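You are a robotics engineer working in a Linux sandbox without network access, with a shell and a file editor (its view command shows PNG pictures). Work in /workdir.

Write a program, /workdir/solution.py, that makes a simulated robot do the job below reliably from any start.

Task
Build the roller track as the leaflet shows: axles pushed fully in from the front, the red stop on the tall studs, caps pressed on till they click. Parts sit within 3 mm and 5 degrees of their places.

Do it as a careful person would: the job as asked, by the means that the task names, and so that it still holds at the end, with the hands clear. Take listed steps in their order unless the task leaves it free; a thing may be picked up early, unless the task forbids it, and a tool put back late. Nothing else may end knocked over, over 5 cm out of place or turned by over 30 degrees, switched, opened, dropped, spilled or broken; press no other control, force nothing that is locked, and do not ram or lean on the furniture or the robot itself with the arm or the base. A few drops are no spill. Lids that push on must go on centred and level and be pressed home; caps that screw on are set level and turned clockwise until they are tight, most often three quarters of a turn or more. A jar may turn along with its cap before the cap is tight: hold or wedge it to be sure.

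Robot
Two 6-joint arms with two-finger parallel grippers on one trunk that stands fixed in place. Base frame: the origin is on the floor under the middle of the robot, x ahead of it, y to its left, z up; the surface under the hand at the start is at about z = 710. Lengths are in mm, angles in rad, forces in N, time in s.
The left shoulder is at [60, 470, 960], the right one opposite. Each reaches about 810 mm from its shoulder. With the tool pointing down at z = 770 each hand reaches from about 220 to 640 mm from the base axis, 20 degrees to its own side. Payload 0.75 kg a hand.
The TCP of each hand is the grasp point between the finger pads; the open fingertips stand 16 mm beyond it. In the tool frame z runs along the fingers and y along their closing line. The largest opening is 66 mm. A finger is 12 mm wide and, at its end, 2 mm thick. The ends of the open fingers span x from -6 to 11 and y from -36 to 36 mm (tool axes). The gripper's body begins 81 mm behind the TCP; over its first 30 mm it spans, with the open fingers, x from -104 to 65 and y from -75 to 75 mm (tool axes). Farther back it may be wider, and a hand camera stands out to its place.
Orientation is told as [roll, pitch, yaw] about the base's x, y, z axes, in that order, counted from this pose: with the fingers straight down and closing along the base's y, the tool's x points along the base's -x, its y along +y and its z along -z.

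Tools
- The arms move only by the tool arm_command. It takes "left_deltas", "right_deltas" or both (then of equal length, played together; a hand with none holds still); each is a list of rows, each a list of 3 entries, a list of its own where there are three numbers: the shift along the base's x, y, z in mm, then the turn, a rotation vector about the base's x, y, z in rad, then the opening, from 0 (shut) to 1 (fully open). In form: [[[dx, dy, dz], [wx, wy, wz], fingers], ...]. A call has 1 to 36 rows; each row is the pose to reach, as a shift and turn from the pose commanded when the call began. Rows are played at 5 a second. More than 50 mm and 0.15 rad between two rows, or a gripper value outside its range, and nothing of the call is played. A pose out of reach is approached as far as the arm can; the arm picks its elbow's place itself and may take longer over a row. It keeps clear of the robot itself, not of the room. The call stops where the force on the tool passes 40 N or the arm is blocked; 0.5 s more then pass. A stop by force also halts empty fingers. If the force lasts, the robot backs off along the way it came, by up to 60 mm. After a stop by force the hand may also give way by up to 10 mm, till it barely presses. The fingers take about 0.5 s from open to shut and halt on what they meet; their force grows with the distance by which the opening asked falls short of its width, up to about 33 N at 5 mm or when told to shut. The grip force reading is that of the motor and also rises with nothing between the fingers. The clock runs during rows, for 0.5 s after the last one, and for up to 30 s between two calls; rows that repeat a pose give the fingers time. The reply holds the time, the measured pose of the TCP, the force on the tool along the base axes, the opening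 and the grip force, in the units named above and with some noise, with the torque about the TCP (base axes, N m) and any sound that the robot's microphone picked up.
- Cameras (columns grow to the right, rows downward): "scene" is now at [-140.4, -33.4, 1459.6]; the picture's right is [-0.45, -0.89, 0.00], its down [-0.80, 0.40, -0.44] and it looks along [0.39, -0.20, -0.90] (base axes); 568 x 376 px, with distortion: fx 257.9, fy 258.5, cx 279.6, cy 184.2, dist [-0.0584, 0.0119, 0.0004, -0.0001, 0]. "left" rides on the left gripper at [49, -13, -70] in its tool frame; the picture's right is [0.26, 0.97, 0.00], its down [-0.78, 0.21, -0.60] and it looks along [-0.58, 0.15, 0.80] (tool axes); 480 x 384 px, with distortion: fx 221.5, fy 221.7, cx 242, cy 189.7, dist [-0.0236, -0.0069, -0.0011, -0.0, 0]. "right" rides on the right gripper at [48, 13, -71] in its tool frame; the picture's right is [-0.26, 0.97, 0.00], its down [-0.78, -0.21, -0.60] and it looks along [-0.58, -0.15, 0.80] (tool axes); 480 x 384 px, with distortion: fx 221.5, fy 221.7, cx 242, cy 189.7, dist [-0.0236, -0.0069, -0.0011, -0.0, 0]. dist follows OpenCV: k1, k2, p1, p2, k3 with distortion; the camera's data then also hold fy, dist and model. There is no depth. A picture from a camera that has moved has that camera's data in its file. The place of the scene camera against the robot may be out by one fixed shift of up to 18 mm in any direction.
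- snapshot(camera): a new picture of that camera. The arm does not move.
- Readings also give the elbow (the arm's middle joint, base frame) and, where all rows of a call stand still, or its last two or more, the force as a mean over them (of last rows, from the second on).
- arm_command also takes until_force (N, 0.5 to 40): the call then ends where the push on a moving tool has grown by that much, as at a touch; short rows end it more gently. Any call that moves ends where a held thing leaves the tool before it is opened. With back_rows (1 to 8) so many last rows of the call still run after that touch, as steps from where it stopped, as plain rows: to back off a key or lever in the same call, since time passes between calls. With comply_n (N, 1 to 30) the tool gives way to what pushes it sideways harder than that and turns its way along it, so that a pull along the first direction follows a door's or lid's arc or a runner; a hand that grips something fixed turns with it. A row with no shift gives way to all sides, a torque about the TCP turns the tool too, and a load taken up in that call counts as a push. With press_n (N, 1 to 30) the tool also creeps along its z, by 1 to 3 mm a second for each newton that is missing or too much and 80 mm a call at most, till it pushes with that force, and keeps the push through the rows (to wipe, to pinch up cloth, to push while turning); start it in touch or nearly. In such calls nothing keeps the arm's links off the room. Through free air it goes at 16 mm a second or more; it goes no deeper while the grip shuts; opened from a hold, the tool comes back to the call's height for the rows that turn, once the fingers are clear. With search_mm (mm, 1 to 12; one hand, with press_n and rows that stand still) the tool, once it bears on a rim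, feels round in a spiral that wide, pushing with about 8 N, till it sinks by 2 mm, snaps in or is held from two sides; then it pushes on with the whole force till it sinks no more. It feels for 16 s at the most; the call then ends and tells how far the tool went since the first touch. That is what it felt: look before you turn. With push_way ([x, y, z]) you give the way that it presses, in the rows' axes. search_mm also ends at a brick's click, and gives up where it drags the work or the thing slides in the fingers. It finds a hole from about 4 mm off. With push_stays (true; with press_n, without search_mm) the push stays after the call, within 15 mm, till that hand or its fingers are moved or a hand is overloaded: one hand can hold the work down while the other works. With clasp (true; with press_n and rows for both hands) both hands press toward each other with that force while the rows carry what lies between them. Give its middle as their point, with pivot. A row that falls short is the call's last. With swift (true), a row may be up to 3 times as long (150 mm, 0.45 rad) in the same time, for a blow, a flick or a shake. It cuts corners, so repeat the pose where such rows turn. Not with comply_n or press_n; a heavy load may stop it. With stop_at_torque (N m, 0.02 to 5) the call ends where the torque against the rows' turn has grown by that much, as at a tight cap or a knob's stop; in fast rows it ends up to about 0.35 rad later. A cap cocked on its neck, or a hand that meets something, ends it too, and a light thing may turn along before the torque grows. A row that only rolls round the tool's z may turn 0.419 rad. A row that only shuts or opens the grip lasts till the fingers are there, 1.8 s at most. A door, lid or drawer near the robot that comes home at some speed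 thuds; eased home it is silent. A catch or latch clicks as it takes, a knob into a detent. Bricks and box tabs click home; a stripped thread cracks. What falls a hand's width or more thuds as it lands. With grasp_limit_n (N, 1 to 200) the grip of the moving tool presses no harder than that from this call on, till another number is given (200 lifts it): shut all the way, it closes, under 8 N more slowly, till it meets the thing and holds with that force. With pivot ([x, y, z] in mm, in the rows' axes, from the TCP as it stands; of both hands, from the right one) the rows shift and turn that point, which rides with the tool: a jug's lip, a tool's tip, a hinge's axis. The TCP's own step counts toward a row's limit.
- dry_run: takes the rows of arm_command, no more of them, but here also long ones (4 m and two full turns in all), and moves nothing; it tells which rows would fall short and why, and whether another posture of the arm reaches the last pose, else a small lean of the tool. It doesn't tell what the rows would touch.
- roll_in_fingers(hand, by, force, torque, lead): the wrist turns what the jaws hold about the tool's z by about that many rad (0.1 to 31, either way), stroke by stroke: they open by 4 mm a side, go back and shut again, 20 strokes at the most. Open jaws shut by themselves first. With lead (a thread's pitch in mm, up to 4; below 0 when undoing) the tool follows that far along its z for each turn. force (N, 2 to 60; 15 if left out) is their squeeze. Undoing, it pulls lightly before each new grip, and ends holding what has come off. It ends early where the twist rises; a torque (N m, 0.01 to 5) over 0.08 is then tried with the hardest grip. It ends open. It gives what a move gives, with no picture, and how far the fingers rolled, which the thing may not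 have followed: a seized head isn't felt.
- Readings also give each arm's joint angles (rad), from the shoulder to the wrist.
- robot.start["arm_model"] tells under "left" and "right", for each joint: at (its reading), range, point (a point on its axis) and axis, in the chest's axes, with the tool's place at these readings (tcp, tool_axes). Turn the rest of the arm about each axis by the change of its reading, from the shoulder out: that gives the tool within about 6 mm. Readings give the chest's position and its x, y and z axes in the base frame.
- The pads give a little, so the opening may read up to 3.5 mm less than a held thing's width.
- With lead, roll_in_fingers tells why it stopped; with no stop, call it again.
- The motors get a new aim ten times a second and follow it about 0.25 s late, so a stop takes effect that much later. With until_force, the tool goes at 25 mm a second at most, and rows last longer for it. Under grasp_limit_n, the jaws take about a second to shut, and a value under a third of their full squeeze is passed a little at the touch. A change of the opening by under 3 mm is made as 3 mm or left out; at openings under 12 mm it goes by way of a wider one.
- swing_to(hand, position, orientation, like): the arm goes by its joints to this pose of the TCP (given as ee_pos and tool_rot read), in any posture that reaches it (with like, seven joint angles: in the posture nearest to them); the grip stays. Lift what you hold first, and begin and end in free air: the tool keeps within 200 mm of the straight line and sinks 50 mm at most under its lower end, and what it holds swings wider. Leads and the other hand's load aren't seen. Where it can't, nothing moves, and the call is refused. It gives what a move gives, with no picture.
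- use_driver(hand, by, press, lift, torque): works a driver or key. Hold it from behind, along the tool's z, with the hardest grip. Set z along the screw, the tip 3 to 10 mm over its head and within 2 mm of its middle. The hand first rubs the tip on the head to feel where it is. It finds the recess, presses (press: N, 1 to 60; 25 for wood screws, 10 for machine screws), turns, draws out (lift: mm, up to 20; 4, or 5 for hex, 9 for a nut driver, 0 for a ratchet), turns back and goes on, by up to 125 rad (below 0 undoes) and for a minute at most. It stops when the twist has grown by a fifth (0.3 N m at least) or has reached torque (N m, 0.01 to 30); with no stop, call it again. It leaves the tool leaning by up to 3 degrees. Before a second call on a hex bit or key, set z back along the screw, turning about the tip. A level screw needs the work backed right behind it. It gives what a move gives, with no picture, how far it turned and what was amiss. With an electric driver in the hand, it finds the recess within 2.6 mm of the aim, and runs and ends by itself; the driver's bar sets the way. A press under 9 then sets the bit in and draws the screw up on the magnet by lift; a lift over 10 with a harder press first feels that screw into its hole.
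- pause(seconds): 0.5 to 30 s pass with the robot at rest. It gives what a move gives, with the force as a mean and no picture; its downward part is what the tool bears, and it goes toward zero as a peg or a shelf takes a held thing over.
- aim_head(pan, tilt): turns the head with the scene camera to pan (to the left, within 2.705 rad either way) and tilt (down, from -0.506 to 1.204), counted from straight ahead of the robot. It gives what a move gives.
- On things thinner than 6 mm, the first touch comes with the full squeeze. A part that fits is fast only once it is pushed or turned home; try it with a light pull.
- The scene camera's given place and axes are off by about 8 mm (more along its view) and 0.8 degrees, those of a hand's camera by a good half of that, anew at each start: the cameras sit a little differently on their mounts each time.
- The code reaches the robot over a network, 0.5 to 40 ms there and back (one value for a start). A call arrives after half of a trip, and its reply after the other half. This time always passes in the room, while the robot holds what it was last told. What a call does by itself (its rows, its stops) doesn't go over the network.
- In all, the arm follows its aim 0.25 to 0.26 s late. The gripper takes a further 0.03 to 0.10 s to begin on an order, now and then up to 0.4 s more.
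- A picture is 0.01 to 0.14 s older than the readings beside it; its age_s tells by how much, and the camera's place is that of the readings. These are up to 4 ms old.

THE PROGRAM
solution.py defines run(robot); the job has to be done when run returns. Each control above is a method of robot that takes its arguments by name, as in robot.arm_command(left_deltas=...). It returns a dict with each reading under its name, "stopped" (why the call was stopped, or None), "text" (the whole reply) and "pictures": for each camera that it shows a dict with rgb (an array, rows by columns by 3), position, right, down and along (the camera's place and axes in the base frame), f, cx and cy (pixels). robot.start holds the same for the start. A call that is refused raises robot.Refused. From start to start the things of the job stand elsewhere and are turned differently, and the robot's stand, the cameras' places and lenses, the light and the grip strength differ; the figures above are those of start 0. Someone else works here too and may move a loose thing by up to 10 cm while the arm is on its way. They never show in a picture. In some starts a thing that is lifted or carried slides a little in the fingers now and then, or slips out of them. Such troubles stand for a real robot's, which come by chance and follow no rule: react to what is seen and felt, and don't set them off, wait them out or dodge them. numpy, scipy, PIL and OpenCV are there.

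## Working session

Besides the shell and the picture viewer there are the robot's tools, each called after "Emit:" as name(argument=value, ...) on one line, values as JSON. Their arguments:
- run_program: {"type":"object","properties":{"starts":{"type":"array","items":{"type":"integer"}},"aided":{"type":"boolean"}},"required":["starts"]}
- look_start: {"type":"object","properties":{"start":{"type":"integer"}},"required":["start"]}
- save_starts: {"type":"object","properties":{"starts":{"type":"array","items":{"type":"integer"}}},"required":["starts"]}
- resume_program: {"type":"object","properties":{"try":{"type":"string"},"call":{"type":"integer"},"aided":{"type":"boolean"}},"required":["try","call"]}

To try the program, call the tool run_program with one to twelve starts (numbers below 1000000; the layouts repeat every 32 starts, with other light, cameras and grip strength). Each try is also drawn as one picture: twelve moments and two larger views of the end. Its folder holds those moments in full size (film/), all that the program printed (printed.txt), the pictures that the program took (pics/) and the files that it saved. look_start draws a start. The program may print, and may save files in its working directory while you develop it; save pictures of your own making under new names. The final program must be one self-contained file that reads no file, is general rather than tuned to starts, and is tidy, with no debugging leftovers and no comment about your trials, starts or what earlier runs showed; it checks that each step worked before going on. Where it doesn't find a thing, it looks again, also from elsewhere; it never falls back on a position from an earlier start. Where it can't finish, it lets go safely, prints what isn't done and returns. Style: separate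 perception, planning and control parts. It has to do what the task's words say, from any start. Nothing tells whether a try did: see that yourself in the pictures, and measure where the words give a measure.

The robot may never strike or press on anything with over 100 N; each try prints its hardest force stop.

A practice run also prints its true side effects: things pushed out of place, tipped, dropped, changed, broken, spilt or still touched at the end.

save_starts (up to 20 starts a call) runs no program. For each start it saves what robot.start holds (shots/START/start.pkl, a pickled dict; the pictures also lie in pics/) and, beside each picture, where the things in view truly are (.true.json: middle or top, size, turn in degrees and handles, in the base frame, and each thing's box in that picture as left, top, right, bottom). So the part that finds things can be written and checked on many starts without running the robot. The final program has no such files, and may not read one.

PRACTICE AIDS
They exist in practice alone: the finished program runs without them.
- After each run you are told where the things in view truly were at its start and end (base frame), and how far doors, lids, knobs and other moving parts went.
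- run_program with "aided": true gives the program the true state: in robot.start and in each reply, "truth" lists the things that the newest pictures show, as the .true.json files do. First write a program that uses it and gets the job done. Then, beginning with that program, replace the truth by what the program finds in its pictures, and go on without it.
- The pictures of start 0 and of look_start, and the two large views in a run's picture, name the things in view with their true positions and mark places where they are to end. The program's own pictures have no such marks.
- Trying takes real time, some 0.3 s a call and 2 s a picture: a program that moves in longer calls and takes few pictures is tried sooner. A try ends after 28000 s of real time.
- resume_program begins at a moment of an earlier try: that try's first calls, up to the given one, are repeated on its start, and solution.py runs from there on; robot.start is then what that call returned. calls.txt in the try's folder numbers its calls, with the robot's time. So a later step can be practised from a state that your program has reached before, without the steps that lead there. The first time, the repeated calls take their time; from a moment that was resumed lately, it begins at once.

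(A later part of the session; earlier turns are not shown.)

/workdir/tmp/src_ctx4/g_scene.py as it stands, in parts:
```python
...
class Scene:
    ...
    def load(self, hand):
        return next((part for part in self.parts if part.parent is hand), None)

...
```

```bash
cd /workdir; cat src/i_plan.py src/j_arm.py
```

```text
from h_space import *

LEANS = np.array([0, 15, -15, 25, -25, 35, -35, 45, -45]) * DEG
# How much wider than a part the fingers are when they reach for it and when they let go of it.
REACH_PLAY, RELEASE_PLAY = 16, 7


def basis(first, second):
    """The rotation whose x is along the first vector and whose y is as near as can be to the second."""
    third = unit(np.cross(first, second))
    return np.c_[unit(first), np.cross(third, unit(first)), third]


def grips(kind):
    """The poses, in a part's frame, in which the tool can hold it."""
    for point, side, lean in product(kind.grips, (1,) if kind is CAP else (1, -1), LEANS):
        r = rot(kind.closing * lean) @ basis(np.cross(side * kind.closing, -Z), side * kind.closing)
        yield pose(point - r @ (FINGER_X, 0, FINGER_END - kind.depth), r)


def spins(kind, t):
    """The poses that are the same as this one but for a turn about a round part's axis."""
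    if kind.axis is None:
        return [t]
    if kind is CAP:
        return [t @ pose(r=rot(Z * angle)) for angle in np.arange(0, 360, 20) * DEG]
    level = basis(t[:3, 0], np.cross(Z, t[:3, 0]))
    return [pose(t[:3, 3], level @ rot(X * angle)) for angle in LEANS]


def as_picked(kind, t):
    """The poses in which a part lying at t may come to be in the fingers, each with a cost; they can tip a bar."""
    skews = [(t @ pose(r=rot(Y * angle * DEG)), abs(angle) / 2.5) for angle in (7, -7, 14, -14) if kind.axis is None]
    return [(spun, 0) for spun in spins(kind, t)] + skews


def as_placed(kind, t):
    """The poses that do for a part that is to be at t."""
    ends = [t] if kind in (AXLE, CAP) else [t, t @ pose(r=rot(Z * np.pi))]
    return [(spun, 0) for end in ends for spun in spins(kind, end)]


def cheapest(space, options, grip, skin, shifts, bound=np.inf):
    """Of the (pose, cost) options for a part, the best for the arm at all the shifts; gives (cost, pose)."""
    ranked, best = [], (bound, None)
    for t, cost in options:
        postures = list(takewhile(lambda q: q is not None, (space.posture(shifted(t @ grip, s)) for s in shifts)))
        if len(postures) == len(shifts):
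            ranked.append((cost + max(map(space.effort, postures)), t, postures))
    for cost, t, postures in sorted(ranked, key=lambda entry: entry[0]):
        if cost >= best[0]:
            break
        clearance = min(space.clearance(q, skin, 4) for q in postures)
        cost += (4 - clearance) ** 2 / 2
        if clearance > 0.5 and cost < best[0]:
            best = (cost, t)
    return best


# A narrow opening that a part meets so far before its seat, at these points, while it is held at the pivots.
Mouth = namedtuple("Mouth", "before points pivots", defaults=[[]])


class Seat:
    """Where a part is let go, the mouths that it passes, in their order, and the way that it comes."""

    def __init__(self, t, mouths=(), way=-Z):
        self.pose, self.mouths, self.way = t, mouths, way
        self.stroke = (mouths[0].before if mouths else 5) + 14

    def best(self, space, kind, grip, bound=np.inf):
        return cheapest(space, as_placed(kind, self.pose), grip, hand_skin(kind.width + RELEASE_PLAY),
                        [0 * self.way, -self.stroke * self.way], bound)


Transfer = namedtuple("Transfer", "cost hand picked grip")


def plan_transfer(scene, part, lying, seat, bound=40):
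    """The best hand and grip to take a part that lies at a pose to a seat; with no hand if there is none."""
    kind, best = part.kind, Transfer(bound, None, None, None)
    closing = np.vstack([hand_skin(kind.width + REACH_PLAY), hand_skin(kind.width)])
    for hand in scene.hands[::-1]:
        space = Space(scene, hand, (), [part])
        for grip in grips(kind):
            cost, placed = seat.best(space, kind, grip, best.cost)
            if placed is not None:
                more, picked = cheapest(space, as_picked(kind, lying), grip, closing, [0 * Z, 25 * Z], best.cost - cost)
                if picked is not None:
                    best = Transfer(cost + more, hand, picked, grip)
    return best


def plan_relay(scene, parts, spots, seat, bound):
    """The best way to bring one of the parts to a spot from which it can go on to the seat: (transfer, part, spot)."""
    best = None
    for spot in spots:
        second = plan_transfer(scene, parts[0], spot.pose, seat, bound - 1)
        for part in parts if second.hand else ():
            first = plan_transfer(scene, part, part.world, spot, bound - second.cost)
            if first.hand:
                bound, best = first.cost + second.cost - 1, (first, part, spot)
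    return best


def plan_press(scene, part, home, point, way, stroke):
    """The best hand, and its pose at the end, for shut fingertips to push a point of a part along the way home."""
    best = (np.inf, None, None)
    for hand, side, lean in product(scene.hands, (1, -1), LEANS):
        r = rot(Y * lean) @ basis(np.cross(side * Y, -Z), side * Y)
        if r[:, 2] @ way > 0.25:
            corner = (FINGER_X + np.clip(25 * r[:, 0] @ way, -4.9, 4.9), 0, FINGER_END)
            grip = pose(point - r @ corner, r)
            cost, t = cheapest(Space(scene, hand, (), [part]), [(spun, 0) for spun in spins(part.kind, home)], grip,
                               hand_skin(0), [0 * way, -stroke * way], best[0])
            if t is not None:
                best = (cost, hand, t @ grip)
    return best[1:]


def views(space, target, distances, elevations=(20, 35, 50, 70)):
    """Each (cost, posture) in which the hand's camera has the target just clear of its fingertips, the best first."""
    hand, found = space.hand, []
    sight = hand.camera.local[:3, :3] @ unit((0, -0.2, 1))
    for azimuth, elevation, roll in product(np.arange(0, 360, 22.5) * DEG, np.array(elevations) * DEG, (0, -0.7, 0.7)):
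        way = rot(Z * azimuth) @ rot(Y * elevation) @ X
        r = rot(way * roll) @ basis(way, np.cross(Z, way)) @ basis(sight, Y).T
        for distance in distances:
            q = space.posture(pose(target - distance * way - r @ hand.camera.local[:3, 3], r))
            if q is not None:
                found.append((distance / 25 + space.effort(q) / 4, q))
    return sorted(found, key=lambda entry: entry[0])


def plan_view(scene, space, part, others=(), count=14):
    """The posture from which a free hand's camera, along with those of the others, tells most of a part's keys."""
    hand, keys, skin = space.hand, part.keys, hand_skin(WIDEST)
    now, opening, chosen = hand.q, hand.opening, []
    for _, q in [(0, now)] + views(space, keys[0], (150, 190, 240, 300, 380, 480)):
        eye = apply(hand.place(q), hand.camera.local[:3, 3])
        if all(norm(eye - other) > 70 for other, _ in chosen) and space.clearance(q, skin, 18) >= (18 if chosen else 12):
            chosen.append((eye, q))
            if len(chosen) == count:
                break
    doubts = []
    for _, q in chosen:
        hand.set(q, WIDEST)
        doubts.append(scene.doubt(part, [hand, *others]) * (0.8 if q is now else 1))
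    hand.set(now, opening)
    return [chosen[k][1] for k in np.argsort(doubts)]
from i_plan import *


class Arm:
    """Drives one hand. Its joints rest short of their aims, by their sag and friction; the aims make up for that."""

    STIFFNESS = np.array([500, 265, 370, 100, 170, 100])

    def __init__(self, robot, scene, hand):
        self.robot, self.scene, self.hand = robot, scene, hand
        self.aim, self.opening, self.synced = hand.q.copy(), WIDEST, False
        self.way, self.bias = np.ones(6), np.zeros((2, 6))
        self.reply, self.clicks = robot.start, 0

    @property
    def force(self):
        """The force with which the tool presses, in the kit's axes."""
        return -self.hand.stand[:3, :3] @ self.reply[self.hand.side + "_contact_force"]

    def lead(self, q, way):
        """How far the aims lie from the joints when these have just moved the given ways (1 or -1)."""
        loads = self.hand.chain.loads(q)
        sag = loads * [0, 3.5, 1.8, 8, 8, 0] + [0, 0.5, 0, 0, 0, 0]
        friction = np.array([2.3, 4 + 2.2 * abs(loads[1]), 5, 3.5, 3.5, 3.5])
        return (way * friction - sag) / 1000 + np.where(way > 0, *self.bias)

    def take(self, reply, aim):
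        """Notes the reply to a command that was to end at this aim."""
        self.reply, self.aim = reply, aim
        heard = [line for line in reply["text"].splitlines() if line.startswith("heard")]
        self.clicks += any("snap" in line or "click" in line for line in heard)
        if reply["stopped"]:
            self.aim, self.synced = np.array(reply[self.hand.side + "_joint angles"])[JOINTS], False
            self.scene.jolt(2)
        self.scene.read(reply)
        if reply["stopped"]:
            raise Trouble(f"the {self.hand.side} arm was stopped: {reply['stopped']}")

    def swing(self, q):
        """Sets the aim outright, in free air."""
        tool = self.hand.chain.pose(q)
        angles = Rotation.from_matrix(tool[:3, :3] * (-1, 1, -1)).as_euler("xyz")
        self.synced = True
        self.take(self.robot.swing_to(hand=self.hand.side, position=tool[:3, 3].tolist(), orientation=angles.tolist(),
                                      like=np.insert(q, 2, 0).tolist()), q)

    def play(self, aims):
        """Sends the joints' aims, one for each row unless they lie far apart."""
        fine = []
        for before, aim in zip([self.aim] + aims, aims):
            step = gap(self.hand.chain.pose(aim), self.hand.chain.pose(before))
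            fine += list(np.linspace(before, aim, int(max(norm(step[:3]) / 44, norm(step[3:]) / 0.135)) + 2)[1:])
        for at in range(0, len(fine), 36):
            start, chunk = self.hand.chain.pose(self.aim), fine[at:at + 36]
            steps = [gap(self.hand.chain.pose(aim), start).tolist() for aim in chunk]
            rows = [[step[:3], step[3:], self.opening / WIDEST] for step in steps]
            self.take(self.robot.arm_command(**{self.hand.side + "_deltas": rows}), chunk[-1])

    def follow(self, postures, free=True):
        """Moves through postures, one for each row. In free air, how far they are missed is learnt."""
        aims, before = [], self.hand.q
        for q in postures:
            moving = np.abs(q - before) > 0.0012
            self.way, before = np.where(moving, np.sign(q - before), self.way), np.where(moving, q, before)
            aims.append(q + self.lead(q, self.way))
        self.play(aims)
        if free and self.synced:
            miss = np.clip(postures[-1] - self.hand.q, -0.01, 0.01)
            self.bias += miss * np.where([self.way > 0, self.way < 0], 0.25, 0.12)

    def line(self, tool, shares):
        """The postures at these shares of the straight way to a pose."""
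        step = gap(tool, self.hand.local)
        postures = [self.hand.posture(nudged(self.hand.local, step * share)) for share in shares]
        if any(q is None for q in postures) or np.abs(np.diff([self.hand.q] + postures, axis=0)).max() > 1:
            raise Trouble("a place is out of reach")
        return np.array(postures)

    def move(self, tool, speed=20, free=True):
        """Moves the tool straight to a pose, by so many mm a row at the most."""
        step = gap(tool, self.hand.local)
        count = int(max(norm(step[:3]) / speed, norm(step[3:]) / (0.005 * speed))) + 1
        self.follow(self.line(tool, np.arange(1, count + 1) / count), free)

    def sway(self, way, mouth):
        """Two joint steps that move the points at a mouth by 1 mm across the way. They spare the sticky shoulder."""
        hand, across = self.hand, np.linalg.svd([way])[2][1:].T
        jacobian = np.kron(np.eye(2), hand.stand[:3, :3]) @ hand.chain.jacobian(hand.q)
        rows = [(np.eye(3) - 0.7 * np.outer(way, way)) @ (jacobian[:3] + np.cross(jacobian[3:].T, lever).T)
                for lever in np.array(mouth.points + mouth.pivots) - hand.local[:3, 3]]
        wanted = np.vstack([across] * len(mouth.points) + [0 * across] * (len(mouth.pivots) + 2))
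        return np.linalg.lstsq(np.vstack(rows + [np.diag([25, 3000, 25, 15, 15, 15])]), wanted, rcond=None)[0].T

    def feel(self, tool, way, mouth, radius):
        """Moves the tool slowly to a pose, circling at first, so that what it holds slips off the rim of a mouth."""
        rows = np.arange(1, 21)
        angles, radii = rows * np.pi / 3, radius * np.interp(rows, (0, 2, 16, 18), (0, 1, 1, 0))
        circles = (radii * [np.cos(angles), np.sin(angles)]).T @ self.sway(way, mouth)
        self.follow(self.line(tool, np.interp(rows, (0, 3, 17, 20), (0, 0.25, 0.75, 1))) + circles, False)

    def grip(self, opening):
        self.opening = float(np.clip(opening, 0, WIDEST))
        self.play([self.aim])

    def push(self, tool, force):
        """Aims at a pose and beyond it, so far that the tool would press there with this force."""
        q = self.line(tool, [1])[0]
        give = self.hand.chain.jacobian(q)[:3].T @ (force @ self.hand.stand[:3, :3]) / 1000 / self.STIFFNESS
        self.way = np.where(give > 0, 1.0, -1.0)
        self.play(list(np.linspace(self.aim, q + give + self.lead(q, np.clip(give / 0.004, -1, 1)), 4)[1:]))

    def bear(self, tool, way, limit):
        """Presses ever harder along the way, and not across it, till a click, the limit, or the pose is well passed."""
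        tool = shifted(self.hand.local, way * ((tool - self.hand.local)[:3, 3] @ way))
        asked, clicks = np.zeros(3), self.clicks
        for count in range(16):
            felt = self.force @ way
            beyond = (self.hand.local - tool)[:3, 3] @ way
            print("   bear", asked, self.force, round(beyond, 1), self.clicks - clicks)  # dev
            if self.clicks > clicks or beyond > 4 or count and felt >= limit:
                break
            asked += way * np.clip(limit - felt, 2, 6) - (0.4 if count else 0) * (self.force - felt * way)
            self.push(tool, asked)
```

```bash
cd /workdir; cat src/k_robot.py src/l_job.py
```

```text
from j_arm import *


class Worker:
    """Both arms and the cameras together: going places, looking, taking hold and letting go."""

    def __init__(self, robot):
        self.robot, self.scene = robot, Scene(robot)
        self.arms = [Arm(robot, self.scene, hand) for hand in self.scene.hands]

    def arm_of(self, hand):
        return self.arms[self.scene.hands.index(hand)]

    def other(self, arm):
        return self.arms[1 - self.arms.index(arm)]

    def skin(self, arm):
        part = self.scene.load(arm.hand)
        held = [] if part is None else [apply(part.local, part.kind.skin)]
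        return np.vstack([hand_skin(arm.hand.opening)] + held)

    def space(self, arm):
        return Space(self.scene, arm.hand, arm_entries(self.other(arm).hand))

    def rest_posture(self, arm):
        return arm.hand.chain.solve(pose((330, 340 if arm is self.arms[0] else -420, 1010), np.diag([-1.0, 1, -1])))

    def try_travel(self, arm, goal):
        """Goes to a posture by a clear way, if there is one."""
        space, skin = self.space(arm), self.skin(arm)
        corners = space.route(goal, skin) if space.clearance(goal, skin, 1) > 0 else None
        if corners is None:
            return False
        postures = []
        for a, b in zip([arm.hand.q] + corners, corners):
            if np.abs(a - b).max() > 1e-6:
                line = space.between(a, b, 25, 0.085)
                share = np.arange(1, len(line) + 1) / len(line)
                postures += [a + (b - a) * s for s in share * share * (3 - 2 * share)]
        if postures:
            arm.follow(postures)
        if not arm.synced:
            arm.swing(arm.aim)
        return True

    def travel(self, arm, goal):
        """Goes to a posture, sending the other arm to its rest if that is in the way."""
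        if goal is not None and not self.try_travel(arm, goal):
            self.try_travel(self.other(arm), self.rest_posture(self.other(arm)))
            goal = goal if self.try_travel(arm, goal) else None
        if goal is None:
            raise Trouble("no clear way was found")

    def make_room(self, arm, tools):
        """Sends the other arm to its rest if it is in the way of the hand at any of these poses."""
        other, skin = self.other(arm), self.skin(arm)
        obstacles = Obstacles(arm_entries(other.hand))
        if any(obstacles.clearance(apply(tool, skin), 5) < 5 for tool in tools):
            self.try_travel(other, self.rest_posture(other))

    def open_hand(self, arm):
        if arm.opening < WIDEST:
            arm.grip(WIDEST)

    def back_off(self, arm):
        """Draws an empty hand back from whatever it is close to, and opens it."""
        if self.scene.load(arm.hand) is None:
            for _ in range(3):
                if self.space(arm).clearance(arm.hand.q, hand_skin(WIDEST), 8) < 8:
                    arm.move(shifted(arm.hand.local @ pose(-18 * Z), 6 * Z), 10, False)
            self.open_hand(arm)

    def survey(self):
        """Finds the kit and its parts, and how each arm and camera really stands."""
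        scene = self.scene
        shots = [[Picture(hand.lens, hand.camera)] for hand in scene.hands]
        for arm, pictures in zip(self.arms, shots):
            arm.swing(self.rest_posture(arm))
            pictures.append(scene.shoot(arm.hand))
        for pan in (None, -0.4, 0, -0.8, 0.4):
            if pan is not None:
                self.robot.aim_head(pan=pan, tilt=1.0)
            if scene.overview():
                break
        else:
            raise Trouble("the kit was not found")
        for arm, pictures, side in zip(self.arms, shots, (1, -1)):
            hand, known = arm.hand, False
            for target, distance in (((-50, 90), 330), ((-40, 230), 260), ((-60, 60), 250)):
                space = self.space(arm)
                options = views(space, np.array([target[0], target[1] * side, 0]), (distance, distance + 60), (50, 65))
                if not any(space.clearance(q, self.skin(arm), 50) >= 50 and self.try_travel(arm, q) for _, q in options):
                    continue
                if known:
                    scene.look([hand], (10, 6, 4, 3, 2))
                else:
                    pictures.append(scene.shoot(hand))
                    known = scene.mount_camera(hand, pictures) and scene.register(hand)
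                if known:
                    scene.take_stock((ROLLER, RAIL, STOP, CAP), scene.pictures)
                    scene.check_saddles(scene.pictures)
            if not known:
                raise Trouble(f"the {hand.side} camera did not find the kit")
            self.travel(arm, self.rest_posture(arm))
        for kind in KINDS:
            self.search(kind)

    def view(self, target, distances, elevations=(50, 70)):
        """Looks at a place from above, with whichever empty hand does that best; tells whether one could."""
        options = [(cost, arm, q) for arm in self.arms if self.scene.load(arm.hand) is None
                   for cost, q in views(self.space(arm), np.asarray(target, float), distances, elevations)]
        for _, arm, q in sorted(options, key=lambda option: option[0])[:60]:
            if Space(self.scene, arm.hand).clearance(q, hand_skin(WIDEST), 45) >= 45:
                self.open_hand(arm)
                self.make_room(arm, [arm.hand.place(q)])
                if self.try_travel(arm, q):
                    self.scene.look([arm.hand], (10, 6, 4, 3, 2))
                    return True
        return False

    def search(self, kind):
        """Looks over the board from one place after another, till no part of this kind is missing."""
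        scene = self.scene
        last = scene.last_seen.get(kind.name, np.eye(4))[:3, 3] * (1, 1, 0)
        places = sorted(product((-150, 40), (-280, -100, 100, 280), (0,)), key=lambda place: norm(place - last))
        for place, distance in [(last, 290)] + [(place, 240) for place in places]:
            if scene.missing(kind) and self.view(place, (distance, distance + 50, distance + 100)):
                scene.take_stock((kind,), scene.pictures)

    def follow_up(self, part, planned):
        """Makes sure that a part to be picked still lies about where it was when the pick was planned."""
        print("target", part.kind.name, "%d/%.2f" % self.scene.fit.support([part]), gap(part.world, planned)[:3])  # dev
        if not self.scene.seen(part) and not self.scene.relocate(part, spread((8, 8, 1), (1, 1, 8))):
            self.scene.lose(part)
            raise Trouble(f"the {part.kind.name} is no longer where it was")
        if np.abs(part.keys - apply(planned, part.kind.keys)).max() > 9:
            raise Trouble(f"the {part.kind.name} has moved")

    def pick(self, part, transfer):
        arm, kind, planned = self.arm_of(transfer.hand), part.kind, part.world
        relative = inv(planned) @ transfer.picked

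        def tool(back):
            return part.world @ relative @ transfer.grip @ pose(-back * Z)

        self.open_hand(arm)
        self.make_room(arm, [tool(0), tool(30)])
        self.travel(arm, arm.hand.posture(tool(55)))
        part.cov = part.cov + spread((1.5, 1.5, 0.2), (0.2, 0.2, 1))
        self.scene.look([arm.hand], (8, 5, 3, 2))
        self.follow_up(part, planned)
        arm.move(tool(28))
        self.scene.look([arm.hand])
        self.follow_up(part, planned)
        arm.opening = kind.width + REACH_PLAY
        for back, speed in ((6, 10), (0, 6)):
            arm.move(tool(back), speed)
            self.scene.look([arm.hand])
            print("close", "%d/%.2f" % self.scene.fit.support([part]), gap(arm.hand.local, tool(back))[:3])  # dev
        arm.grip(0)
        if abs(arm.hand.opening - kind.width + 1) > 4:
            arm.grip(kind.width + REACH_PLAY)
            raise Trouble(f"the fingers missed the {kind.name}")
        part.attach(arm.hand, part.world @ relative)
        arm.move(shifted(arm.hand.local, 25 * Z), 10)
        self.look_at_load(arm, [arm.hand], (8, 5, 3, 2), 1.5)
        return arm

    def look_at_load(self, arm, hands, windows=(5, 3, 2), sliding=0.5):
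        """Looks, and seeks the held part anew if it isn't where the fingers had it."""
        part = self.scene.load(arm.hand)
        self.scene.look(hands, windows, sliding)
        if not self.scene.seen(part) and sliding > 0.2:
            self.scene.relocate(part, part.sliding(6))

    def watch(self, arm, goal):
        """Brings the other hand's camera to where it sees the held part best on its way to the goal."""
        part, watcher, hand = self.scene.load(arm.hand), self.other(arm), arm.hand
        entries, now = arm_entries(hand), hand.q
        hand.set(arm.line(goal @ inv(part.local), [1])[0], hand.opening)
        entries += arm_entries(hand)
        hand.set(now, hand.opening)
        self.open_hand(watcher)
        return any(self.try_travel(watcher, q)
                   for q in plan_view(self.scene, Space(self.scene, watcher.hand, entries), part, [hand]))

    def release(self, arm):
        part = self.scene.load(arm.hand)
        arm.grip(part.kind.width + RELEASE_PLAY)
        part.detach()
        arm.move(arm.hand.local @ pose(-30 * Z), 10)
        self.open_hand(arm)
        self.scene.look(self.scene.hands)
        if not self.scene.seen(part):
            self.scene.relocate(part, spread(4, 5))
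from k_robot import *

ATTEMPTS = 8


class Job(Worker):
    """Builds the track in the leaflet's order."""

    def __init__(self, robot):
        super().__init__(robot)
        self.clicks_before = {}

    @property
    def clicks(self):
        return sum(arm.clicks for arm in self.arms)

    def loose(self, kind):
        return [part for part in self.scene.parts if part.kind is kind and part.seat is None]

    def built(self, kind):
        return [part for part in self.scene.parts if part.kind is kind and part.seat is not None]

    def misfit(self, part, goal, way):
        """How far the part's keys are behind the goal along the way, and how far aside of it, at the most."""
        offsets = part.keys - apply(goal, part.kind.keys)
        print("keys", offsets.ravel())  # dev
        return (offsets @ -way).max(), np.linalg.norm(np.cross(offsets, way), axis=1).max()

    def approach(self, arm, seat):
        """Brings the held part before a seat, under the other hand's eye; gives the pose that it is to end in."""
        part = self.scene.load(arm.hand)
        for _ in range(4):
            grip, (_, goal) = inv(part.local), seat.best(Space(self.scene, arm.hand), part.kind, inv(part.local))
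            if goal is None:
                return None
            before = shifted(goal, -seat.stroke * seat.way)
            self.make_room(arm, [goal @ grip, before @ grip])
            self.travel(arm, arm.hand.posture(before @ grip))
            self.watch(arm, goal)
            self.look_at_load(arm, self.scene.hands, (8, 5, 3, 2), 1.5)
            if np.abs(apply(grip @ part.local, part.kind.keys) - part.kind.keys).max() < 5:
                break
        return goal

    def enter(self, arm, seat, goal, mouth):
        """Lines the held part up with a mouth and feels it in."""
        part, way, first = self.scene.load(arm.hand), seat.way, mouth is seat.mouths[0]
        sliding = 0.1 if part.kind is AXLE and not first else 0.5
        for attempt in range(5):
            for before in (7, 3, 3, 3, 3) if first else (3,):
                target = shifted(goal, -(mouth.before + before) * way)
                arm.move(target @ inv(part.local), 6 if first else 10, first)
                self.look_at_load(arm, self.scene.hands, sliding=sliding)
                lag, aside = self.misfit(part, target, way)
                if before < 4 and aside < 1.6 and abs(lag) < 2:
                    break
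            target = shifted(goal, -(mouth.before - 6.5) * way)
            arm.feel(target @ inv(part.local), way, mouth, 1.5 + 0.5 * min(attempt, 2))
            self.look_at_load(arm, self.scene.hands, sliding=2 * sliding)
            if self.misfit(part, target, way)[0] < 2.8:
                return
            print("BLOCKED", part.kind.name, mouth.before, attempt, arm.force)  # dev
            self.scene.jolt(0.5)
        raise Trouble(f"the {part.kind.name} would not go in")

    def insert(self, arm, seat, goal):
        """Takes the held part from before a seat into it; if that fails, takes it back out."""
        part, way = self.scene.load(arm.hand), seat.way
        try:
            for mouth in seat.mouths:
                self.enter(arm, seat, goal, mouth)
            for before in (3, 0.5, 0):
                if self.misfit(part, goal, way)[0] > max(before + 1, 2):
                    arm.move(shifted(goal, -before * way) @ inv(part.local), 8, False)
                    self.look_at_load(arm, self.scene.hands, sliding=0.1 if part.kind is AXLE else 0.5)
            if self.misfit(part, goal, way)[0] > 4:
                raise Trouble(f"the {part.kind.name} would not go down")
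        except Trouble:
            if self.scene.load(arm.hand):
                arm.move(shifted(arm.hand.local, -way * (seat.stroke - self.misfit(part, goal, way)[0])), 8, False)
            raise

    def spots(self, kind):
        """The places where a part can be put down for a while."""
        if kind is ROLLER:
            poses = RUNNERS
        elif kind is AXLE:
            poses = SADDLES
        else:
            yaws = (0, np.pi / 2) if kind is STOP else (0,)
            poses = level_poses(list(product((-110, -150), (0,) if kind is RAIL else (0, 60, 120), (0,))), yaws) @ kind.rest
        return [Seat(t) for t in self.scene.vacant(kind, poses)]

    def put_down(self, arm, spots):
        """Sets the held part down on the best of these spots."""
        part, space = self.scene.load(arm.hand), Space(self.scene, arm.hand)
        for spot in sorted(spots, key=lambda spot: spot.best(space, part.kind, inv(part.local))[0]):
            if (goal := self.approach(arm, spot)) is not None:
                self.insert(arm, spot, goal)
                self.release(arm)
                return
        raise Trouble(f"there is no place to put the {part.kind.name} down")

    def fetch(self, kind, seat):
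        """Gets a part into a hand that can take it to the seat, by way of another place if need be."""
        self.search(kind)
        parts = self.loose(kind)
        if not parts:
            raise Trouble(f"a {kind.name} can't be found")
        transfer, part = Transfer(40, None, None, None), None
        for candidate in parts:
            if (plan := plan_transfer(self.scene, candidate, candidate.world, seat, transfer.cost)).hand:
                transfer, part = plan, candidate
        print("direct", transfer.cost, transfer.hand and transfer.hand.side)  # dev
        spots = self.spots(kind)
        if kind is ROLLER:
            cradles = [self.cradle(y) for y in SLOTS[3:] if abs(y - seat.pose[1, 3]) > 20]
            spots += [cradle for cradle in cradles if self.scene.vacant(kind, [cradle.pose])]
        if transfer.cost > 16 and (relay := plan_relay(self.scene, parts, spots, seat, transfer.cost - 2)):
            first, part, spot = relay
            print("relay", first.cost, first.hand.side, spot.pose[:3, 3])  # dev
            self.put_down(self.pick(part, first), [spot])
            transfer = plan_transfer(self.scene, part, part.world, seat)
        if transfer.hand is None:
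            raise Trouble(f"no {kind.name} can be brought to its place")
        return self.pick(part, transfer)

    def place(self, kind, seat):
        """Puts a part into a seat, unless one is there; gives that part."""
        for part in self.built(kind):
            if norm((part.seat - seat.pose)[:3, 3]) < 20:
                return part
        arm = next((arm for arm in self.arms if self.scene.load(arm.hand)), None) or self.fetch(kind, seat)
        part, goal = self.scene.load(arm.hand), self.approach(arm, seat)
        if goal is None:
            self.put_down(arm, self.spots(kind))
            raise Trouble(f"the {kind.name} needs another grip")
        self.insert(arm, seat, goal)
        self.release(arm)
        lag, aside = self.misfit(part, goal, seat.way)
        print("placed", kind.name, "%d/%.2f" % self.scene.fit.support([part]), round(lag, 1), round(aside, 1))  # dev
        if lag > 4 or aside > 4:
            raise Trouble(f"the {kind.name} did not stay in its place")
        part.seat = goal
        return part

    def poise(self, part, home, point, way):
        """Sets shut fingertips before a point of a part; gives the arm, and the tool's pose once the part is home."""
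        lag = max((home - part.world)[:3, 3] @ way, 0)
        hand, tool = plan_press(self.scene, part, home, point, way, lag + 12)
        if hand is None:
            raise Trouble(f"no hand can press on the {part.kind.name}")
        arm, start = self.arm_of(hand), shifted(tool, -way * (lag + 12))
        arm.grip(0)
        self.make_room(arm, [tool, start])
        self.travel(arm, hand.posture(start))
        self.scene.look(self.scene.hands, (8, 5, 3, 2))
        for _ in range(3):
            arm.move(shifted(tool, -way * (lag + 5)), 6)
            self.scene.look(self.scene.hands)
            if norm(np.cross((hand.local - tool)[:3, 3], way)) < 2:
                break
        return arm, tool

    def rail(self, x):
        tall, short = (x, -STUD_Y, 80), (x, STUD_Y, 60)
        self.place(RAIL, Seat(pose((x, 0, 33)), [Mouth(74.2, [tall, short]), Mouth(52.2, [short], [tall])]))

    def cradle(self, y):
        x = np.mean([rail.world[0, 3] for rail in self.built(RAIL)])
        return Seat(pose((x, y, 40.7)), [Mouth(28.3, [(-40, y, RAIL_TOP), (40, y, RAIL_TOP)])])

    def roller(self, y):
        seat = self.cradle(y)
        for part in self.loose(ROLLER):
            if part.parent is None and norm((part.world - seat.pose)[:3, 3]) < 3:
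                part.seat = part.world
        self.place(ROLLER, seat)

    def axle(self, y):
        front = min(self.built(RAIL), key=lambda rail: rail.world[0, 3]).world[:3, 3]
        home = pose((front[0] - 7 + 51.4, y + front[1], AXLE_HEIGHT - 0.4))
        near, far = (-STUD_X, y, AXLE_HEIGHT), (41, y, AXLE_HEIGHT)
        mouths = [Mouth(105, [near]), Mouth(90, [near]), Mouth(9, [far], [near])]
        part = self.place(AXLE, Seat(shifted(home, -10 * X), mouths, X))
        arm, tool = self.poise(part, home, np.array([-63.5, 0, -5]), X)
        for beyond in (-1, 1.5):
            arm.move(shifted(tool, beyond * X), 4, False)
            print("pushed", gap(arm.hand.local, tool)[:3], arm.force)  # dev
        lag = (tool - arm.hand.local)[0, 3]
        arm.move(shifted(arm.hand.local, -15 * X), 8, False)
        self.back_off(arm)
        part.local, part.cov = shifted(home, -max(lag - 2, 0) * X), spread((2, 0.5, 0.5), 0.3)
        self.scene.look(self.scene.hands)
        print("home", "%d/%.2f" % self.scene.fit.support([part]), gap(part.world, home)[:3])  # dev
        if lag > 4.5:
            raise Trouble("the axle would not go all the way in")

    def stop(self):
        studs = [(x, -STUD_Y, 80) for x in (-STUD_X, STUD_X)]
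        self.place(STOP, Seat(pose((0, -STUD_Y, 65), rot(Z * np.pi / 2)), [Mouth(32.2, studs)]))

    def cap(self, x, y):
        home = pose((x, y, (STOP_TOP if y < 0 else RAIL_TOP) + 8.5))
        before = self.clicks_before.setdefault((x, y), self.clicks)
        part = self.place(CAP, Seat(shifted(home, 4 * Z), [Mouth(6.2, [home[:3, 3]])]))
        if self.clicks == before:
            arm, tool = self.poise(part, home, 8.5 * Z, -Z)
            arm.move(shifted(tool, Z), 4, False)
            arm.bear(tool, -Z, 35)
            arm.move(shifted(arm.hand.local, 22 * Z), 8, False)
            part.local, part.cov = home, spread(1, 1)
        if self.clicks == before:
            raise Trouble("the cap did not click")

    def steps(self):
        return ([("survey", ())] + [("rail", (x,)) for x in (STUD_X, -STUD_X)] + [("roller", (y,)) for y in SLOTS]
                + [("axle", (y,)) for y in SLOTS] + [("stop", ())]
                + [("cap", (x, y)) for y in (-STUD_Y, STUD_Y) for x in (STUD_X, -STUD_X)] + [("finish", ())])

    def finish(self):
        for y in (-90, 90):
            for part in self.scene.parts:
                part.cov = part.cov + spread(1, 0.5)
            self.view((-50, y, 42), (170, 210, 260))
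            for part in self.scene.parts:
                print("final", part.kind.name, "%d/%.2f" % self.scene.fit.support([part]), part.world[:3, 3])  # dev
        for arm in self.arms:
            self.back_off(arm)
            self.travel(arm, self.rest_posture(arm))

    def persist(self, step, *arguments):
        """Does a step; after a trouble, gets the hands clear and takes it up again."""
        for attempt in range(ATTEMPTS):
            try:
                for arm in self.arms if attempt else ():
                    self.back_off(arm)
                return step(*arguments)
            except (Trouble, self.robot.Refused) as trouble:
                print("TROUBLE", attempt, trouble)  # dev
                reason = trouble
        raise Trouble(reason)
```

```bash
cd /workdir; cat dev/harness.py dev/offline.py; cat tmp/t10.py; cat tmp/ed.py; cat tmp/lg.sh; df -h . | tail -1; du -sh runs
```

```text
"""Dev wrapper: logs every call, overlays of every fit, checkpoints."""
import os;os.environ['OPENBLAS_NUM_THREADS']='1'
import sys,pickle,time,os,io,traceback,builtins,json
sys.path[:0]=['/workdir/src','/workdir/dev']
import numpy as np,cv2
import g_scene,d_vision,viz,j_arm
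from g_scene import *
np.set_printoptions(precision=1,suppress=True,linewidth=220)
LOG=open('log.txt','w',buffering=1);CALLS=[];STATE=dict(n=0,t=0,truth=None,draw=True,job=None);CPU0=time.process_time()
def say(*a): builtins._print('%4d %6.1f'%(STATE['n'],STATE['t']),*a,file=LOG)
if not hasattr(builtins,'_print'): builtins._print=builtins.print
for m in list(sys.modules.values()):
    if getattr(m,'__file__',None) and '/workdir/src' in m.__file__: m.print=say
class Spy:
    def __init__(s,robot): s.robot=robot;s.start=robot.start;s.Refused=robot.Refused;STATE['t']=robot.start.get('time',0)
    def __getattr__(s,name):
        f=getattr(s.robot,name)
        def call(**k):
            r=f(**k);STATE['n']+=1
            if 'time' in r: STATE['t']=r['time']
            if 'truth' in r: STATE['truth']=r['truth']
            if name=='snapshot': STATE['shots']=STATE.get('shots',0)+1
            if name!='snapshot':
                CALLS.append((STATE['n'],name,k,{a:b for a,b in r.items() if a not in('pictures','truth')}))
                if r.get('stopped'): say('STOPPED',name,r['stopped'])
            for l in r.get('text','').split('\n'):
                if l and not l.startswith(('time','left_','right_','left joints','right joints','chest','head pan')) and (name!='snapshot' or 'heard' in l): say('TEXT',name,l[:200])
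            return r
        return call
def show(scene,tag=''):
    if not STATE['draw'] or scene.fit is None: return
    os.makedirs('fit',exist_ok=True)
    ims=[viz.draw(e,1.5,text='%d %s'%(STATE['n'],tag)) for e in scene.fit.edges]
    if ims: viz.montage(ims,len(ims),'fit/%04d.jpg'%STATE['n'])
def wrap(cls,name,after):
    f=getattr(cls,name)
    def g(s,*a,**k):
        t=time.process_time();r=f(s,*a,**k);after(s,r,time.process_time()-t,*a,**k);return r
    setattr(cls,name,g)
def d6(v): return np.r_[v[:3],v[3:]/DEG]
def after_look(s,r,dt,hands,*a,**k):
    show(s,'look');f=s.fit
    out=['%s %s'%(h.side[0],d6(h.freedom()[1]@f.total[f.slices[f.estimates.index(h)]])) for h in hands if h in f.estimates]
    out+=['%s %s %d/%.2f'%(p.kind.name,d6(f.total[f.slices[f.estimates.index(p)]]),*f.support([p])) for p in s.parts if p.parent and p in f.estimates]
    say('look %.2fs'%dt,'kit %d/%.2f'%f.support([s.kit]+s.parts),*out)
wrap(Scene,'look',after_look)
LOOKS=open('looks.pkl','wb') if not os.environ.get('OFFLINE') else None
def _pre(f):
    def g(s,hands,windows=(5,3,2),sliding=0.5):
        if LOOKS:
            f32=lambda a:np.asarray(a,np.float32)
            pickle.dump(dict(n=STATE['n']+len(hands),shot=STATE.get('shots',0),sides=[h.side for h in hands],windows=windows,sliding=sliding,
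              parts=[(p.kind.name,p.local,p.cov,p.parent and p.parent.side,p.seat) for p in s.parts],
              hands=[(h.errors,h.cov,h.q,h.opening,h.base,h.camera.local,h.gain) for h in s.hands]),LOOKS);LOOKS.flush()
        return f(s,hands,windows,sliding)
    return g
Scene.look=_pre(Scene.look)
wrap(Scene,'register',lambda s,r,dt,h:(show(s,'register'),say('register',h.side,r,'%d/%.2f'%s.fit.support([s.kit]+s.parts),d6(h.freedom()[1]@h.errors),'%.1fs'%dt)))
wrap(Scene,'overview',lambda s,r,dt:(show(s,'overview'),say('overview',r,inv(s.hands[0].base)[:3,3],len(s.parts),'%.1fs'%dt)))
wrap(Scene,'mount_camera',lambda s,r,dt,h,p:say('mount',h.side,r,h.camera.local[:3,3],'%.1fs'%dt))
MOVES=[]
wrap(Scene,'relocate',lambda s,r,dt,*a:None)
def after_follow(s,r,dt,postures,*a,**k):
    h=s.hand;MOVES.append((STATE['n'],h.side,postures[-1],h.q,s.aim,s.way,s.bias.copy(),h.chain.loads(h.q)))
    say('  move',h.side[0],len(postures),'miss',d6(gap(h.local,h.place(postures[-1]))),'q',(h.q-postures[-1])*1e3,'F',s.reply[h.side+'_contact_force'],'w',h.opening)
wrap(j_arm.Arm,'follow',after_follow)
class Pick(pickle.Pickler):
    def persistent_id(s,o):
        import c_model
        if isinstance(o,Spy): return 'robot'
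        if isinstance(o,c_model.Kind): return 'kind:'+o.name.upper()
        if isinstance(o,(d_vision.Fit,d_vision.Picture,Solid)): return 'none'
def save(job,tag):
    os.makedirs('ck',exist_ok=True);Pick(open('ck/%04d.pkl'%STATE['n'],'wb')).dump((job,STATE['n']));say('== checkpoint',tag,'cpu %.0f'%(time.process_time()-CPU0))
def load(path,robot):
    import c_model
    class Un(pickle.Unpickler):
        def persistent_load(s,i): return robot if i=='robot' else None if i=='none' else getattr(c_model,i[5:])
    job,STATE['n']=Un(open(path,'rb')).load();job.scene.pictures=[]
    if not hasattr(job.scene,'last_seen'): job.scene.last_seen={}
    if not hasattr(job,'clicks_before'): job.clicks_before={}
    for a in job.arms:
        if not hasattr(a,'clicks'): a.clicks=0
    for p in job.scene.parts: p.solids=p.kind.solids
    job.scene.kit.solids,job.scene.room.solids=kit_solids(),room_solids()
    for h in job.scene.hands:
        h.solids=hand_solids()+[camera_solid()]
        for f,s in zip(h.fingers,(-1,1)): f.solids=finger_solids(s)
    return job
def main(robot,f):
    for m in list(sys.modules.values()):
        if getattr(m,'__file__',None) and '/workdir/src' in m.__file__: m.print=say
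    pickle.dump({k:v for k,v in robot.start.items() if k!='truth'},open('start.pkl','wb'))
    try: f(Spy(robot))
    except Exception: say(traceback.format_exc());builtins._print(traceback.format_exc().splitlines()[-1][:200])
    else: builtins._print(' '*1500)

try:
    import ctypes,glob
        lib=ctypes.CDLL(f)
        for n in('openblas_set_num_threads','openblas_set_num_threads64_','scipy_openblas_set_num_threads','scipy_openblas_set_num_threads64_'):
            if hasattr(lib,n): getattr(lib,n)(1)
except Exception as e: say('threads',e)
def find_checkpoint(robot):
    t=robot.start['time']
    for d in sorted(glob.glob('/workdir/runs/*/ck/index.txt'),reverse=True):
        for l in open(d):
            n,tt,k,q=l.split()
            if abs(float(tt)-t)<60 and q==str(robot.start.get('right_joint angles')).replace(' ','')+str(robot.start.get('left_joint angles')).replace(' ',''): return os.path.dirname(d)+'/%04d.pkl'%int(n),int(k)
def steps(robot,Job,first=None,last=99):
    k0=0
    if robot.start.get('time',1)>0: path,k0=find_checkpoint(robot);w=load(path,robot);say('resumed',path)
    else: w=Job(robot)
    for k,(name,a) in enumerate(w.steps()):
        if k0<=k<=last and (first is None or k==0 or k in first):
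            say('=== step',k,name,np.array(a));w.persist(getattr(w,name),*a)
            r=robot.pause(seconds=0.5);w.scene.read(r);save(w,'%s; resume call %d'%(name,STATE['n']))
            open('ck/index.txt','a').write('%d %f %d %s\n'%(STATE['n'],r['time'],k+1,(str(r['right_joint angles'])+str(r['left_joint angles'])).replace(' ','')))
    return w
import os;os.environ['OFFLINE']='1';os.environ['OPENBLAS_NUM_THREADS']='1'
import sys,pickle,json,glob,time
sys.path[:0]=['/workdir/src','/workdir/dev']
import numpy as np,cv2
from l_job import *
import viz
np.set_printoptions(precision=1,suppress=True,linewidth=220)
KIND={k.name:k for k in KINDS}
def files(run):
    return [f for f in sorted(glob.glob('/workdir/runs/%s/pics/*.png'%run),key=lambda f:(int(os.path.basename(f).split('_')[0]),f)) if not os.path.basename(f).startswith('000')]
def data(f):
    d=json.load(open(f[:-4]+'.json'));d['rgb']=cv2.imread(f)[:,:,::-1];return d
class Fake:
    def __init__(s,run):
        s.run=run;s.start=pickle.load(open('/workdir/runs/%s/start.pkl'%run,'rb'));s.files=files(run);s.at=0
    def snapshot(s,camera):
        f=s.files[s.at];s.at+=1;assert camera in f,(camera,f);return {'pictures':{camera:data(f)}}
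def looks(run):
    f=open('/workdir/runs/%s/looks.pkl'%run,'rb');out=[]
    while True:
        try: out.append(pickle.load(f))
        except Exception: return out
_c={}
def state(run,L):
    if run not in _c: _c.clear();r=Fake(run);_c[run]=r,Scene(r)
    r,s=_c[run];r.at=L['shot']
    for h,(e,c,q,o,b,cam,g) in zip(s.hands,L['hands']):
        h.errors,h.cov,h.base,h.gain=e.copy(),c.copy(),b,g;h.camera.local=cam;h.set(q,o)
    s.parts=[]
    for name,local,cov,par,seat in L['parts']:
        p=Part(KIND[name],local,cov);p.seat=seat;p.parent=par and s.hands[SIDES.index(par)];s.parts.append(p)
    return s,[s.hands[SIDES.index(x)] for x in L['sides']]
def replay(run,L):
    s,hands=state(run,L);s.look(hands,L['windows'],L['sliding']);return s
def at(run,n): return next(L for L in looks(run) if L['n']>=n)
def shots(scene,k=1.5,text=''): return [viz.draw(e,k,text=text) for e in scene.fit.edges]
def checkpoint(run,n=10**6):
    import c_model
    r=Fake(run)
    class Un(pickle.Unpickler):
        def persistent_load(s,i): return r if i=='robot' else None if i=='none' else getattr(c_model,i[5:])
    f=[f for f in sorted(glob.glob('/workdir/runs/%s/ck/*.pkl'%run)) if int(f[-8:-4])<=n][-1]
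    job,_=Un(open(f,'rb')).load();s=job.scene;s.pictures=[]
    for p in s.parts: p.solids=p.kind.solids
    s.kit.solids,s.room.solids=kit_solids(),room_solids()
    for h in s.hands:
        h.solids=hand_solids()+[camera_solid()]
        for f,k in zip(h.fingers,(-1,1)): f.solids=finger_solids(k)
    return job
import sys;sys.path.insert(0,'/workdir/dev')
from offline import *
import d_vision
Z_=np.load('tmp/prof.npz');P,T=Z_['P'],Z_['T'];sel=np.random.default_rng(0).random(len(T))<0.6;P,T=P[sel].astype('f4'),T[sel];I,O=T[:,0].astype(int),T[:,1].astype(int);W=6
def like(rgb,colour,knee=1.5,noise=0.35,dark=2.5,power=3):
    logs=np.log(np.maximum(rgb,0)+8);L=np.log(rgb.mean(-1)+8);m,s=MEANS[colour],SPREADS[colour]
    fade=np.clip((L-2.1)/knee,0,1) if knee else 1;g=noise*np.exp(2.1-L)
    d=((logs[...,0]-logs[...,1]-fade*m[...,0])**2/(s[...,0]**2+g*g)+(logs[...,2]-logs[...,1]-fade*m[...,1])**2/(s[...,1]**2+g*g)+((L-m[...,2])/s[...,2]/np.where(L<m[...,2],dark,1))**2)
    return 1/(1+(d/9)**power)
def match(lk,wide=0,floor=2.5,span=8,rel=0,chroma=4,way=0,cut=0.2,pw=0.3,gap=2):
    profile=P[:,wide];N=profile.shape[1];c=slice(7,N-7);g=int(2*gap)
    inner,outer=profile[:,7-g:N-7-g],profile[:,7+g:N-7+g]
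    suits=lk(inner,I[:,None])*np.where(O[:,None]==OTHER,1-lk(outer,I[:,None]),lk(outer,O[:,None]))
    profile=profile[:,2:-2]
    slope=(profile[:,6:-2]+profile[:,5:-3]-profile[:,3:-5]-profile[:,2:-6])/3
    grey=slope.mean(-1,keepdims=True);slope=np.sqrt(grey[...,0]**2+chroma*((slope-grey)**2).mean(-1))
    if rel: slope=slope*(60/(profile[:,4:-4].mean(-1)+20))**rel
    before,here,after=slope[:,:-2],slope[:,1:-1],slope[:,2:]
    if way:
        f=lambda v:(lambda l:np.stack([l[...,0]-l[...,1],l[...,2]-l[...,1],np.log(v.mean(-1)+8)],-1))(np.log(np.maximum(v,0)+8))
        w=np.array([1,0.7,way],'f4');d=(f(outer)-f(inner))*w;e=((MEANS[O]-MEANS[I])*w)[:,None]
        cos=(d*e).sum(-1)/(np.linalg.norm(d,axis=-1)*np.linalg.norm(e,axis=-1)+1e-6)
        suits=suits*np.where(((O==OTHER)|(O==I))[:,None],1,np.clip(cos*1.5+0.1,0,1))
    strength=np.clip((here-floor)/span,0,1)*((here>=before)&(here>after))*suits
    steps=np.arange(-2*W,2*W+1)/2;score=strength*here**pw*np.exp(-0.5*(steps/W)**2)
    at=np.arange(len(score)),score.argmax(1);q=np.where(strength[at]>cut,strength[at],0);ok=np.abs(steps[at[1]]-T[:,4])<1.3
    return q,ok
groups=[(n,(I==NAMES.index(n))&(T[:,3]==h)) for n,h in (('board',0),('plate',0),('black',0),('finger',0),('hole',0),('steel',0),('blue',0),('orange',0),('yellow',0),('blue',1),('orange',1),('black',1),('steel',1),('yellow',1))]
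def report(name,q,ok):
    print('%-22s'%name,' '.join('%2.0f/%-3.0f'%(100*((q>0)&ok)[m].mean(),100*((q>0)&~ok)[m].mean()) for n,m in groups),' w: %.3f %.3f'%(np.mean([(q*ok)[m].mean() for n,m in groups]),np.mean([(q*~ok)[m].mean() for n,m in groups])))
if __name__=='__main__':
    print(' '*22,' '.join('%-6s'%n for n,m in groups))
    report('old',*match(d_vision.likeness))
    report('like',*match(like))
    report('like dark1.6',*match(lambda a,b:like(a,b,dark=1.6)))
    report('like way.3',*match(like,way=0.3))
    report('like way.15',*match(like,way=0.15))
    report('like way.3 rel',*match(like,way=0.3,rel=0.7))
    report('like way.3 rel wide',*match(like,way=0.3,rel=0.7,wide=1))
    report('.. chroma9',*match(like,way=0.3,rel=0.7,wide=1,chroma=9))
    report('.. gap1.5',*match(like,way=0.3,rel=0.7,wide=1,gap=1.5))
    report('.. gap2.5',*match(like,way=0.3,rel=0.7,wide=1,gap=2.5))
    report('.. pw.7',*match(like,way=0.3,rel=0.7,wide=1,pw=0.7))
def sub(f,a,b,n=1):
    f='/workdir/src/'+f if '/' not in f else f
    s=open(f).read();assert a in s,(f,a);open(f,'w').write(s.replace(a,b,n))
def between(f,a,b,new):
    f='/workdir/src/'+f if '/' not in f else f
    s=open(f).read();i=s.index(a);j=s.index(b,i) if b else len(s);open(f,'w').write(s[:i]+new+s[j:])
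#!/bin/bash
# lg.sh run from to
awk -v a=$2 -v b=$3 '$1+0>=a && $1+0<=b && $1 ~ /^[0-9]+$/' runs/$1/log.txt | grep -v TEXT | sed 's/ q \[[^]]*\]//; s/  */ /g; s/\[ /[/g; s/look [0-9.]*s/look/' | cut -c1-${4:-170}
/dev/vda        252G  4.6G   77G   6% /
2.9G	runs
```

```bash
cd /workdir; ls -t tmp | head -40 | tr '\n' ' '; ls dev; ls shots | tr '\n' ' '; ls shots/19 shots/19/pics; python3 -c "
import json;d=json.load(open('shots/19/pics/000_scene.true.json'));print(type(d));
for t in (d if isinstance(d,list) else d['things']): print(str(t)[:170])" | head -40
```

```text
t10.py prof.npz t9.py m.png t8.py colours.npy t7.py crop_part.py src_ctx4 t6.py t5.py t4.py t3.py t2.py t1.py m.jpg m2.jpg m1.jpg lg.sh e3.py e2.py e1.py src_ctx3 log.txt t_stiff.py ed.py t_fing2.py t_fing.py t_mount.py t_over.py an8b.py an8.py m1.png top.py leaf2.py leaf.pkl leaf.py kp.py armreg2.py ba_small.pkl __pycache__
harness.py
kin0.py
offline.py
old
viz.py
0 1 10 11 12 13 14 15 16 17 18 19 2 20 21 22 23 24 25 26 27 28 29 3 30 31 4 5 6 7 8 9 shots/19:
pics
start.pkl

shots/19/pics:
000_left.json
000_left.png
000_left.true.json
000_right.json
000_right.png
000_right.true.json
000_scene.json
000_scene.png
000_scene.true.json
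<class 'dict'>
{'name': 'blue side rail', 'centre': [359.0, -105.0, 743.0], 'size': [310.0, 14.0, 42.0], 'yaw': -90.0, 'tilt': 0, 'foot_top_z': [722.0, 764.0], 'box': [206, 142, 303, 17
{'name': 'blue side rail', 'centre': [317.0, -22.0, 743.0], 'size': [310.0, 14.0, 42.0], 'yaw': 91.0, 'tilt': 0, 'foot_top_z': [722.0, 764.0], 'box': [181, 159, 282, 199]
{'name': 'orange roller', 'centre': [389.0, 211.0, 737.0], 'size': [30.0, 30.0, 80.0], 'yaw': -90.0, 'tilt': 90, 'foot_top_z': [721.0, 753.0], 'box': [148, 167, 161, 195]
{'name': 'headed axle', 'centre': [404.0, -319.0, 734.0], 'size': [16.0, 16.0, 127.0], 'yaw': -90.0, 'tilt': 90, 'foot_top_z': [725.0, 743.0], 'box': [307, 121, 323, 151]
{'name': 'orange roller', 'centre': [389.0, 153.0, 737.0], 'size': [30.0, 30.0, 80.0], 'yaw': -90.0, 'tilt': 90, 'foot_top_z': [721.0, 753.0], 'box': [167, 162, 180, 189]
{'name': 'headed axle', 'centre': [404.0, -369.0, 734.0], 'size': [16.0, 16.0, 127.0], 'yaw': -90.0, 'tilt': 90, 'foot_top_z': [725.0, 743.0], 'box': [320, 117, 338, 147]
{'name': 'orange roller', 'centre': [389.0, 95.0, 737.0], 'size': [30.0, 30.0, 80.0], 'yaw': -90.0, 'tilt': 90, 'foot_top_z': [721.0, 753.0], 'box': [185, 157, 199, 184]}
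{'name': 'headed axle', 'centre': [404.0, -419.0, 734.0], 'size': [16.0, 16.0, 127.0], 'yaw': -90.0, 'tilt': 90, 'foot_top_z': [725.0, 743.0], 'box': [333, 114, 351, 143]
{'name': 'orange roller', 'centre': [501.0, 211.0, 737.0], 'size': [30.0, 30.0, 80.0], 'yaw': -90.0, 'tilt': 90, 'foot_top_z': [721.0, 753.0], 'box': [146, 140, 158, 165]
{'name': 'headed axle', 'centre': [556.0, -319.0, 734.0], 'size': [16.0, 16.0, 127.0], 'yaw': -90.0, 'tilt': 90, 'foot_top_z': [725.0, 743.0], 'box': [293, 91, 307, 117]}
{'name': 'orange roller', 'centre': [501.0, 153.0, 737.0], 'size': [30.0, 30.0, 80.0], 'yaw': -90.0, 'tilt': 90, 'foot_top_z': [721.0, 753.0], 'box': [163, 136, 176, 160]
{'name': 'headed axle', 'centre': [556.0, -369.0, 734.0], 'size': [16.0, 16.0, 127.0], 'yaw': -90.0, 'tilt': 90, 'foot_top_z': [725.0, 743.0], 'box': [305, 89, 320, 114]}
{'name': 'orange roller', 'centre': [501.0, 95.0, 737.0], 'size': [30.0, 30.0, 80.0], 'yaw': -90.0, 'tilt': 90, 'foot_top_z': [721.0, 753.0], 'box': [180, 131, 193, 156]}
{'name': 'headed axle', 'centre': [556.0, -419.0, 734.0], 'size': [16.0, 16.0, 127.0], 'yaw': -90.0, 'tilt': 90, 'foot_top_z': [725.0, 743.0], 'box': [318, 85, 333, 111]}
{'name': 'red end stop', 'centre': [622.0, -105.0, 733.0], 'size': [118.0, 20.0, 22.0], 'yaw': -90.0, 'tilt': 0, 'foot_top_z': [722.0, 744.0], 'box': [220, 97, 254, 112]}
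{'name': 'yellow stud cap', 'centre': [581.0, 230.0, 730.0], 'size': [18.0, 18.0, 17.0], 'yaw': 175.0, 'tilt': 0, 'foot_top_z': [722.0, 739.0], 'box': [141, 133, 149, 140
```

```bash
cd /workdir; cat > tmp/lay.py <<'E'
import json,numpy as np
for n in range(32):
    d=json.load(open('shots/%d/pics/000_scene.true.json'%n))['things']
    k=[t for t in d if 'plate' in t['name'] or 'base' in t['name']][0];c=np.array(k['centre'])
    f=lambda w:' '.join('(%d,%d,%d)'%(t['centre'][0]-c[0],t['centre'][1]-c[1],(t['yaw'])%180-90) for t in d if w in t['name'])
    print(n,c[:2].astype(int),int(k['yaw']),'rails',f('rail'),'stop',f('stop'),'caps',' '.join('(%d,%d)'%(t['centre'][0]-c[0],t['centre'][1]-c[1]) for t in d if 'cap' in t['name']))
print(set(t['name'] for t in d))
E
python3 tmp/lay.py
```

```text
Traceback (most recent call last):
  File "/workdir/tmp/lay.py", line 4, in <module>
    k=[t for t in d if 'plate' in t['name'] or 'base' in t['name']][0];c=np.array(k['centre'])
      ~~~~~~~~~~~~~~~~~~~~~~~~~~~~~~~~~~~~~~~~~~~~~~~~~~~~~~~~~~~~~^^^
IndexError: list index out of range
```

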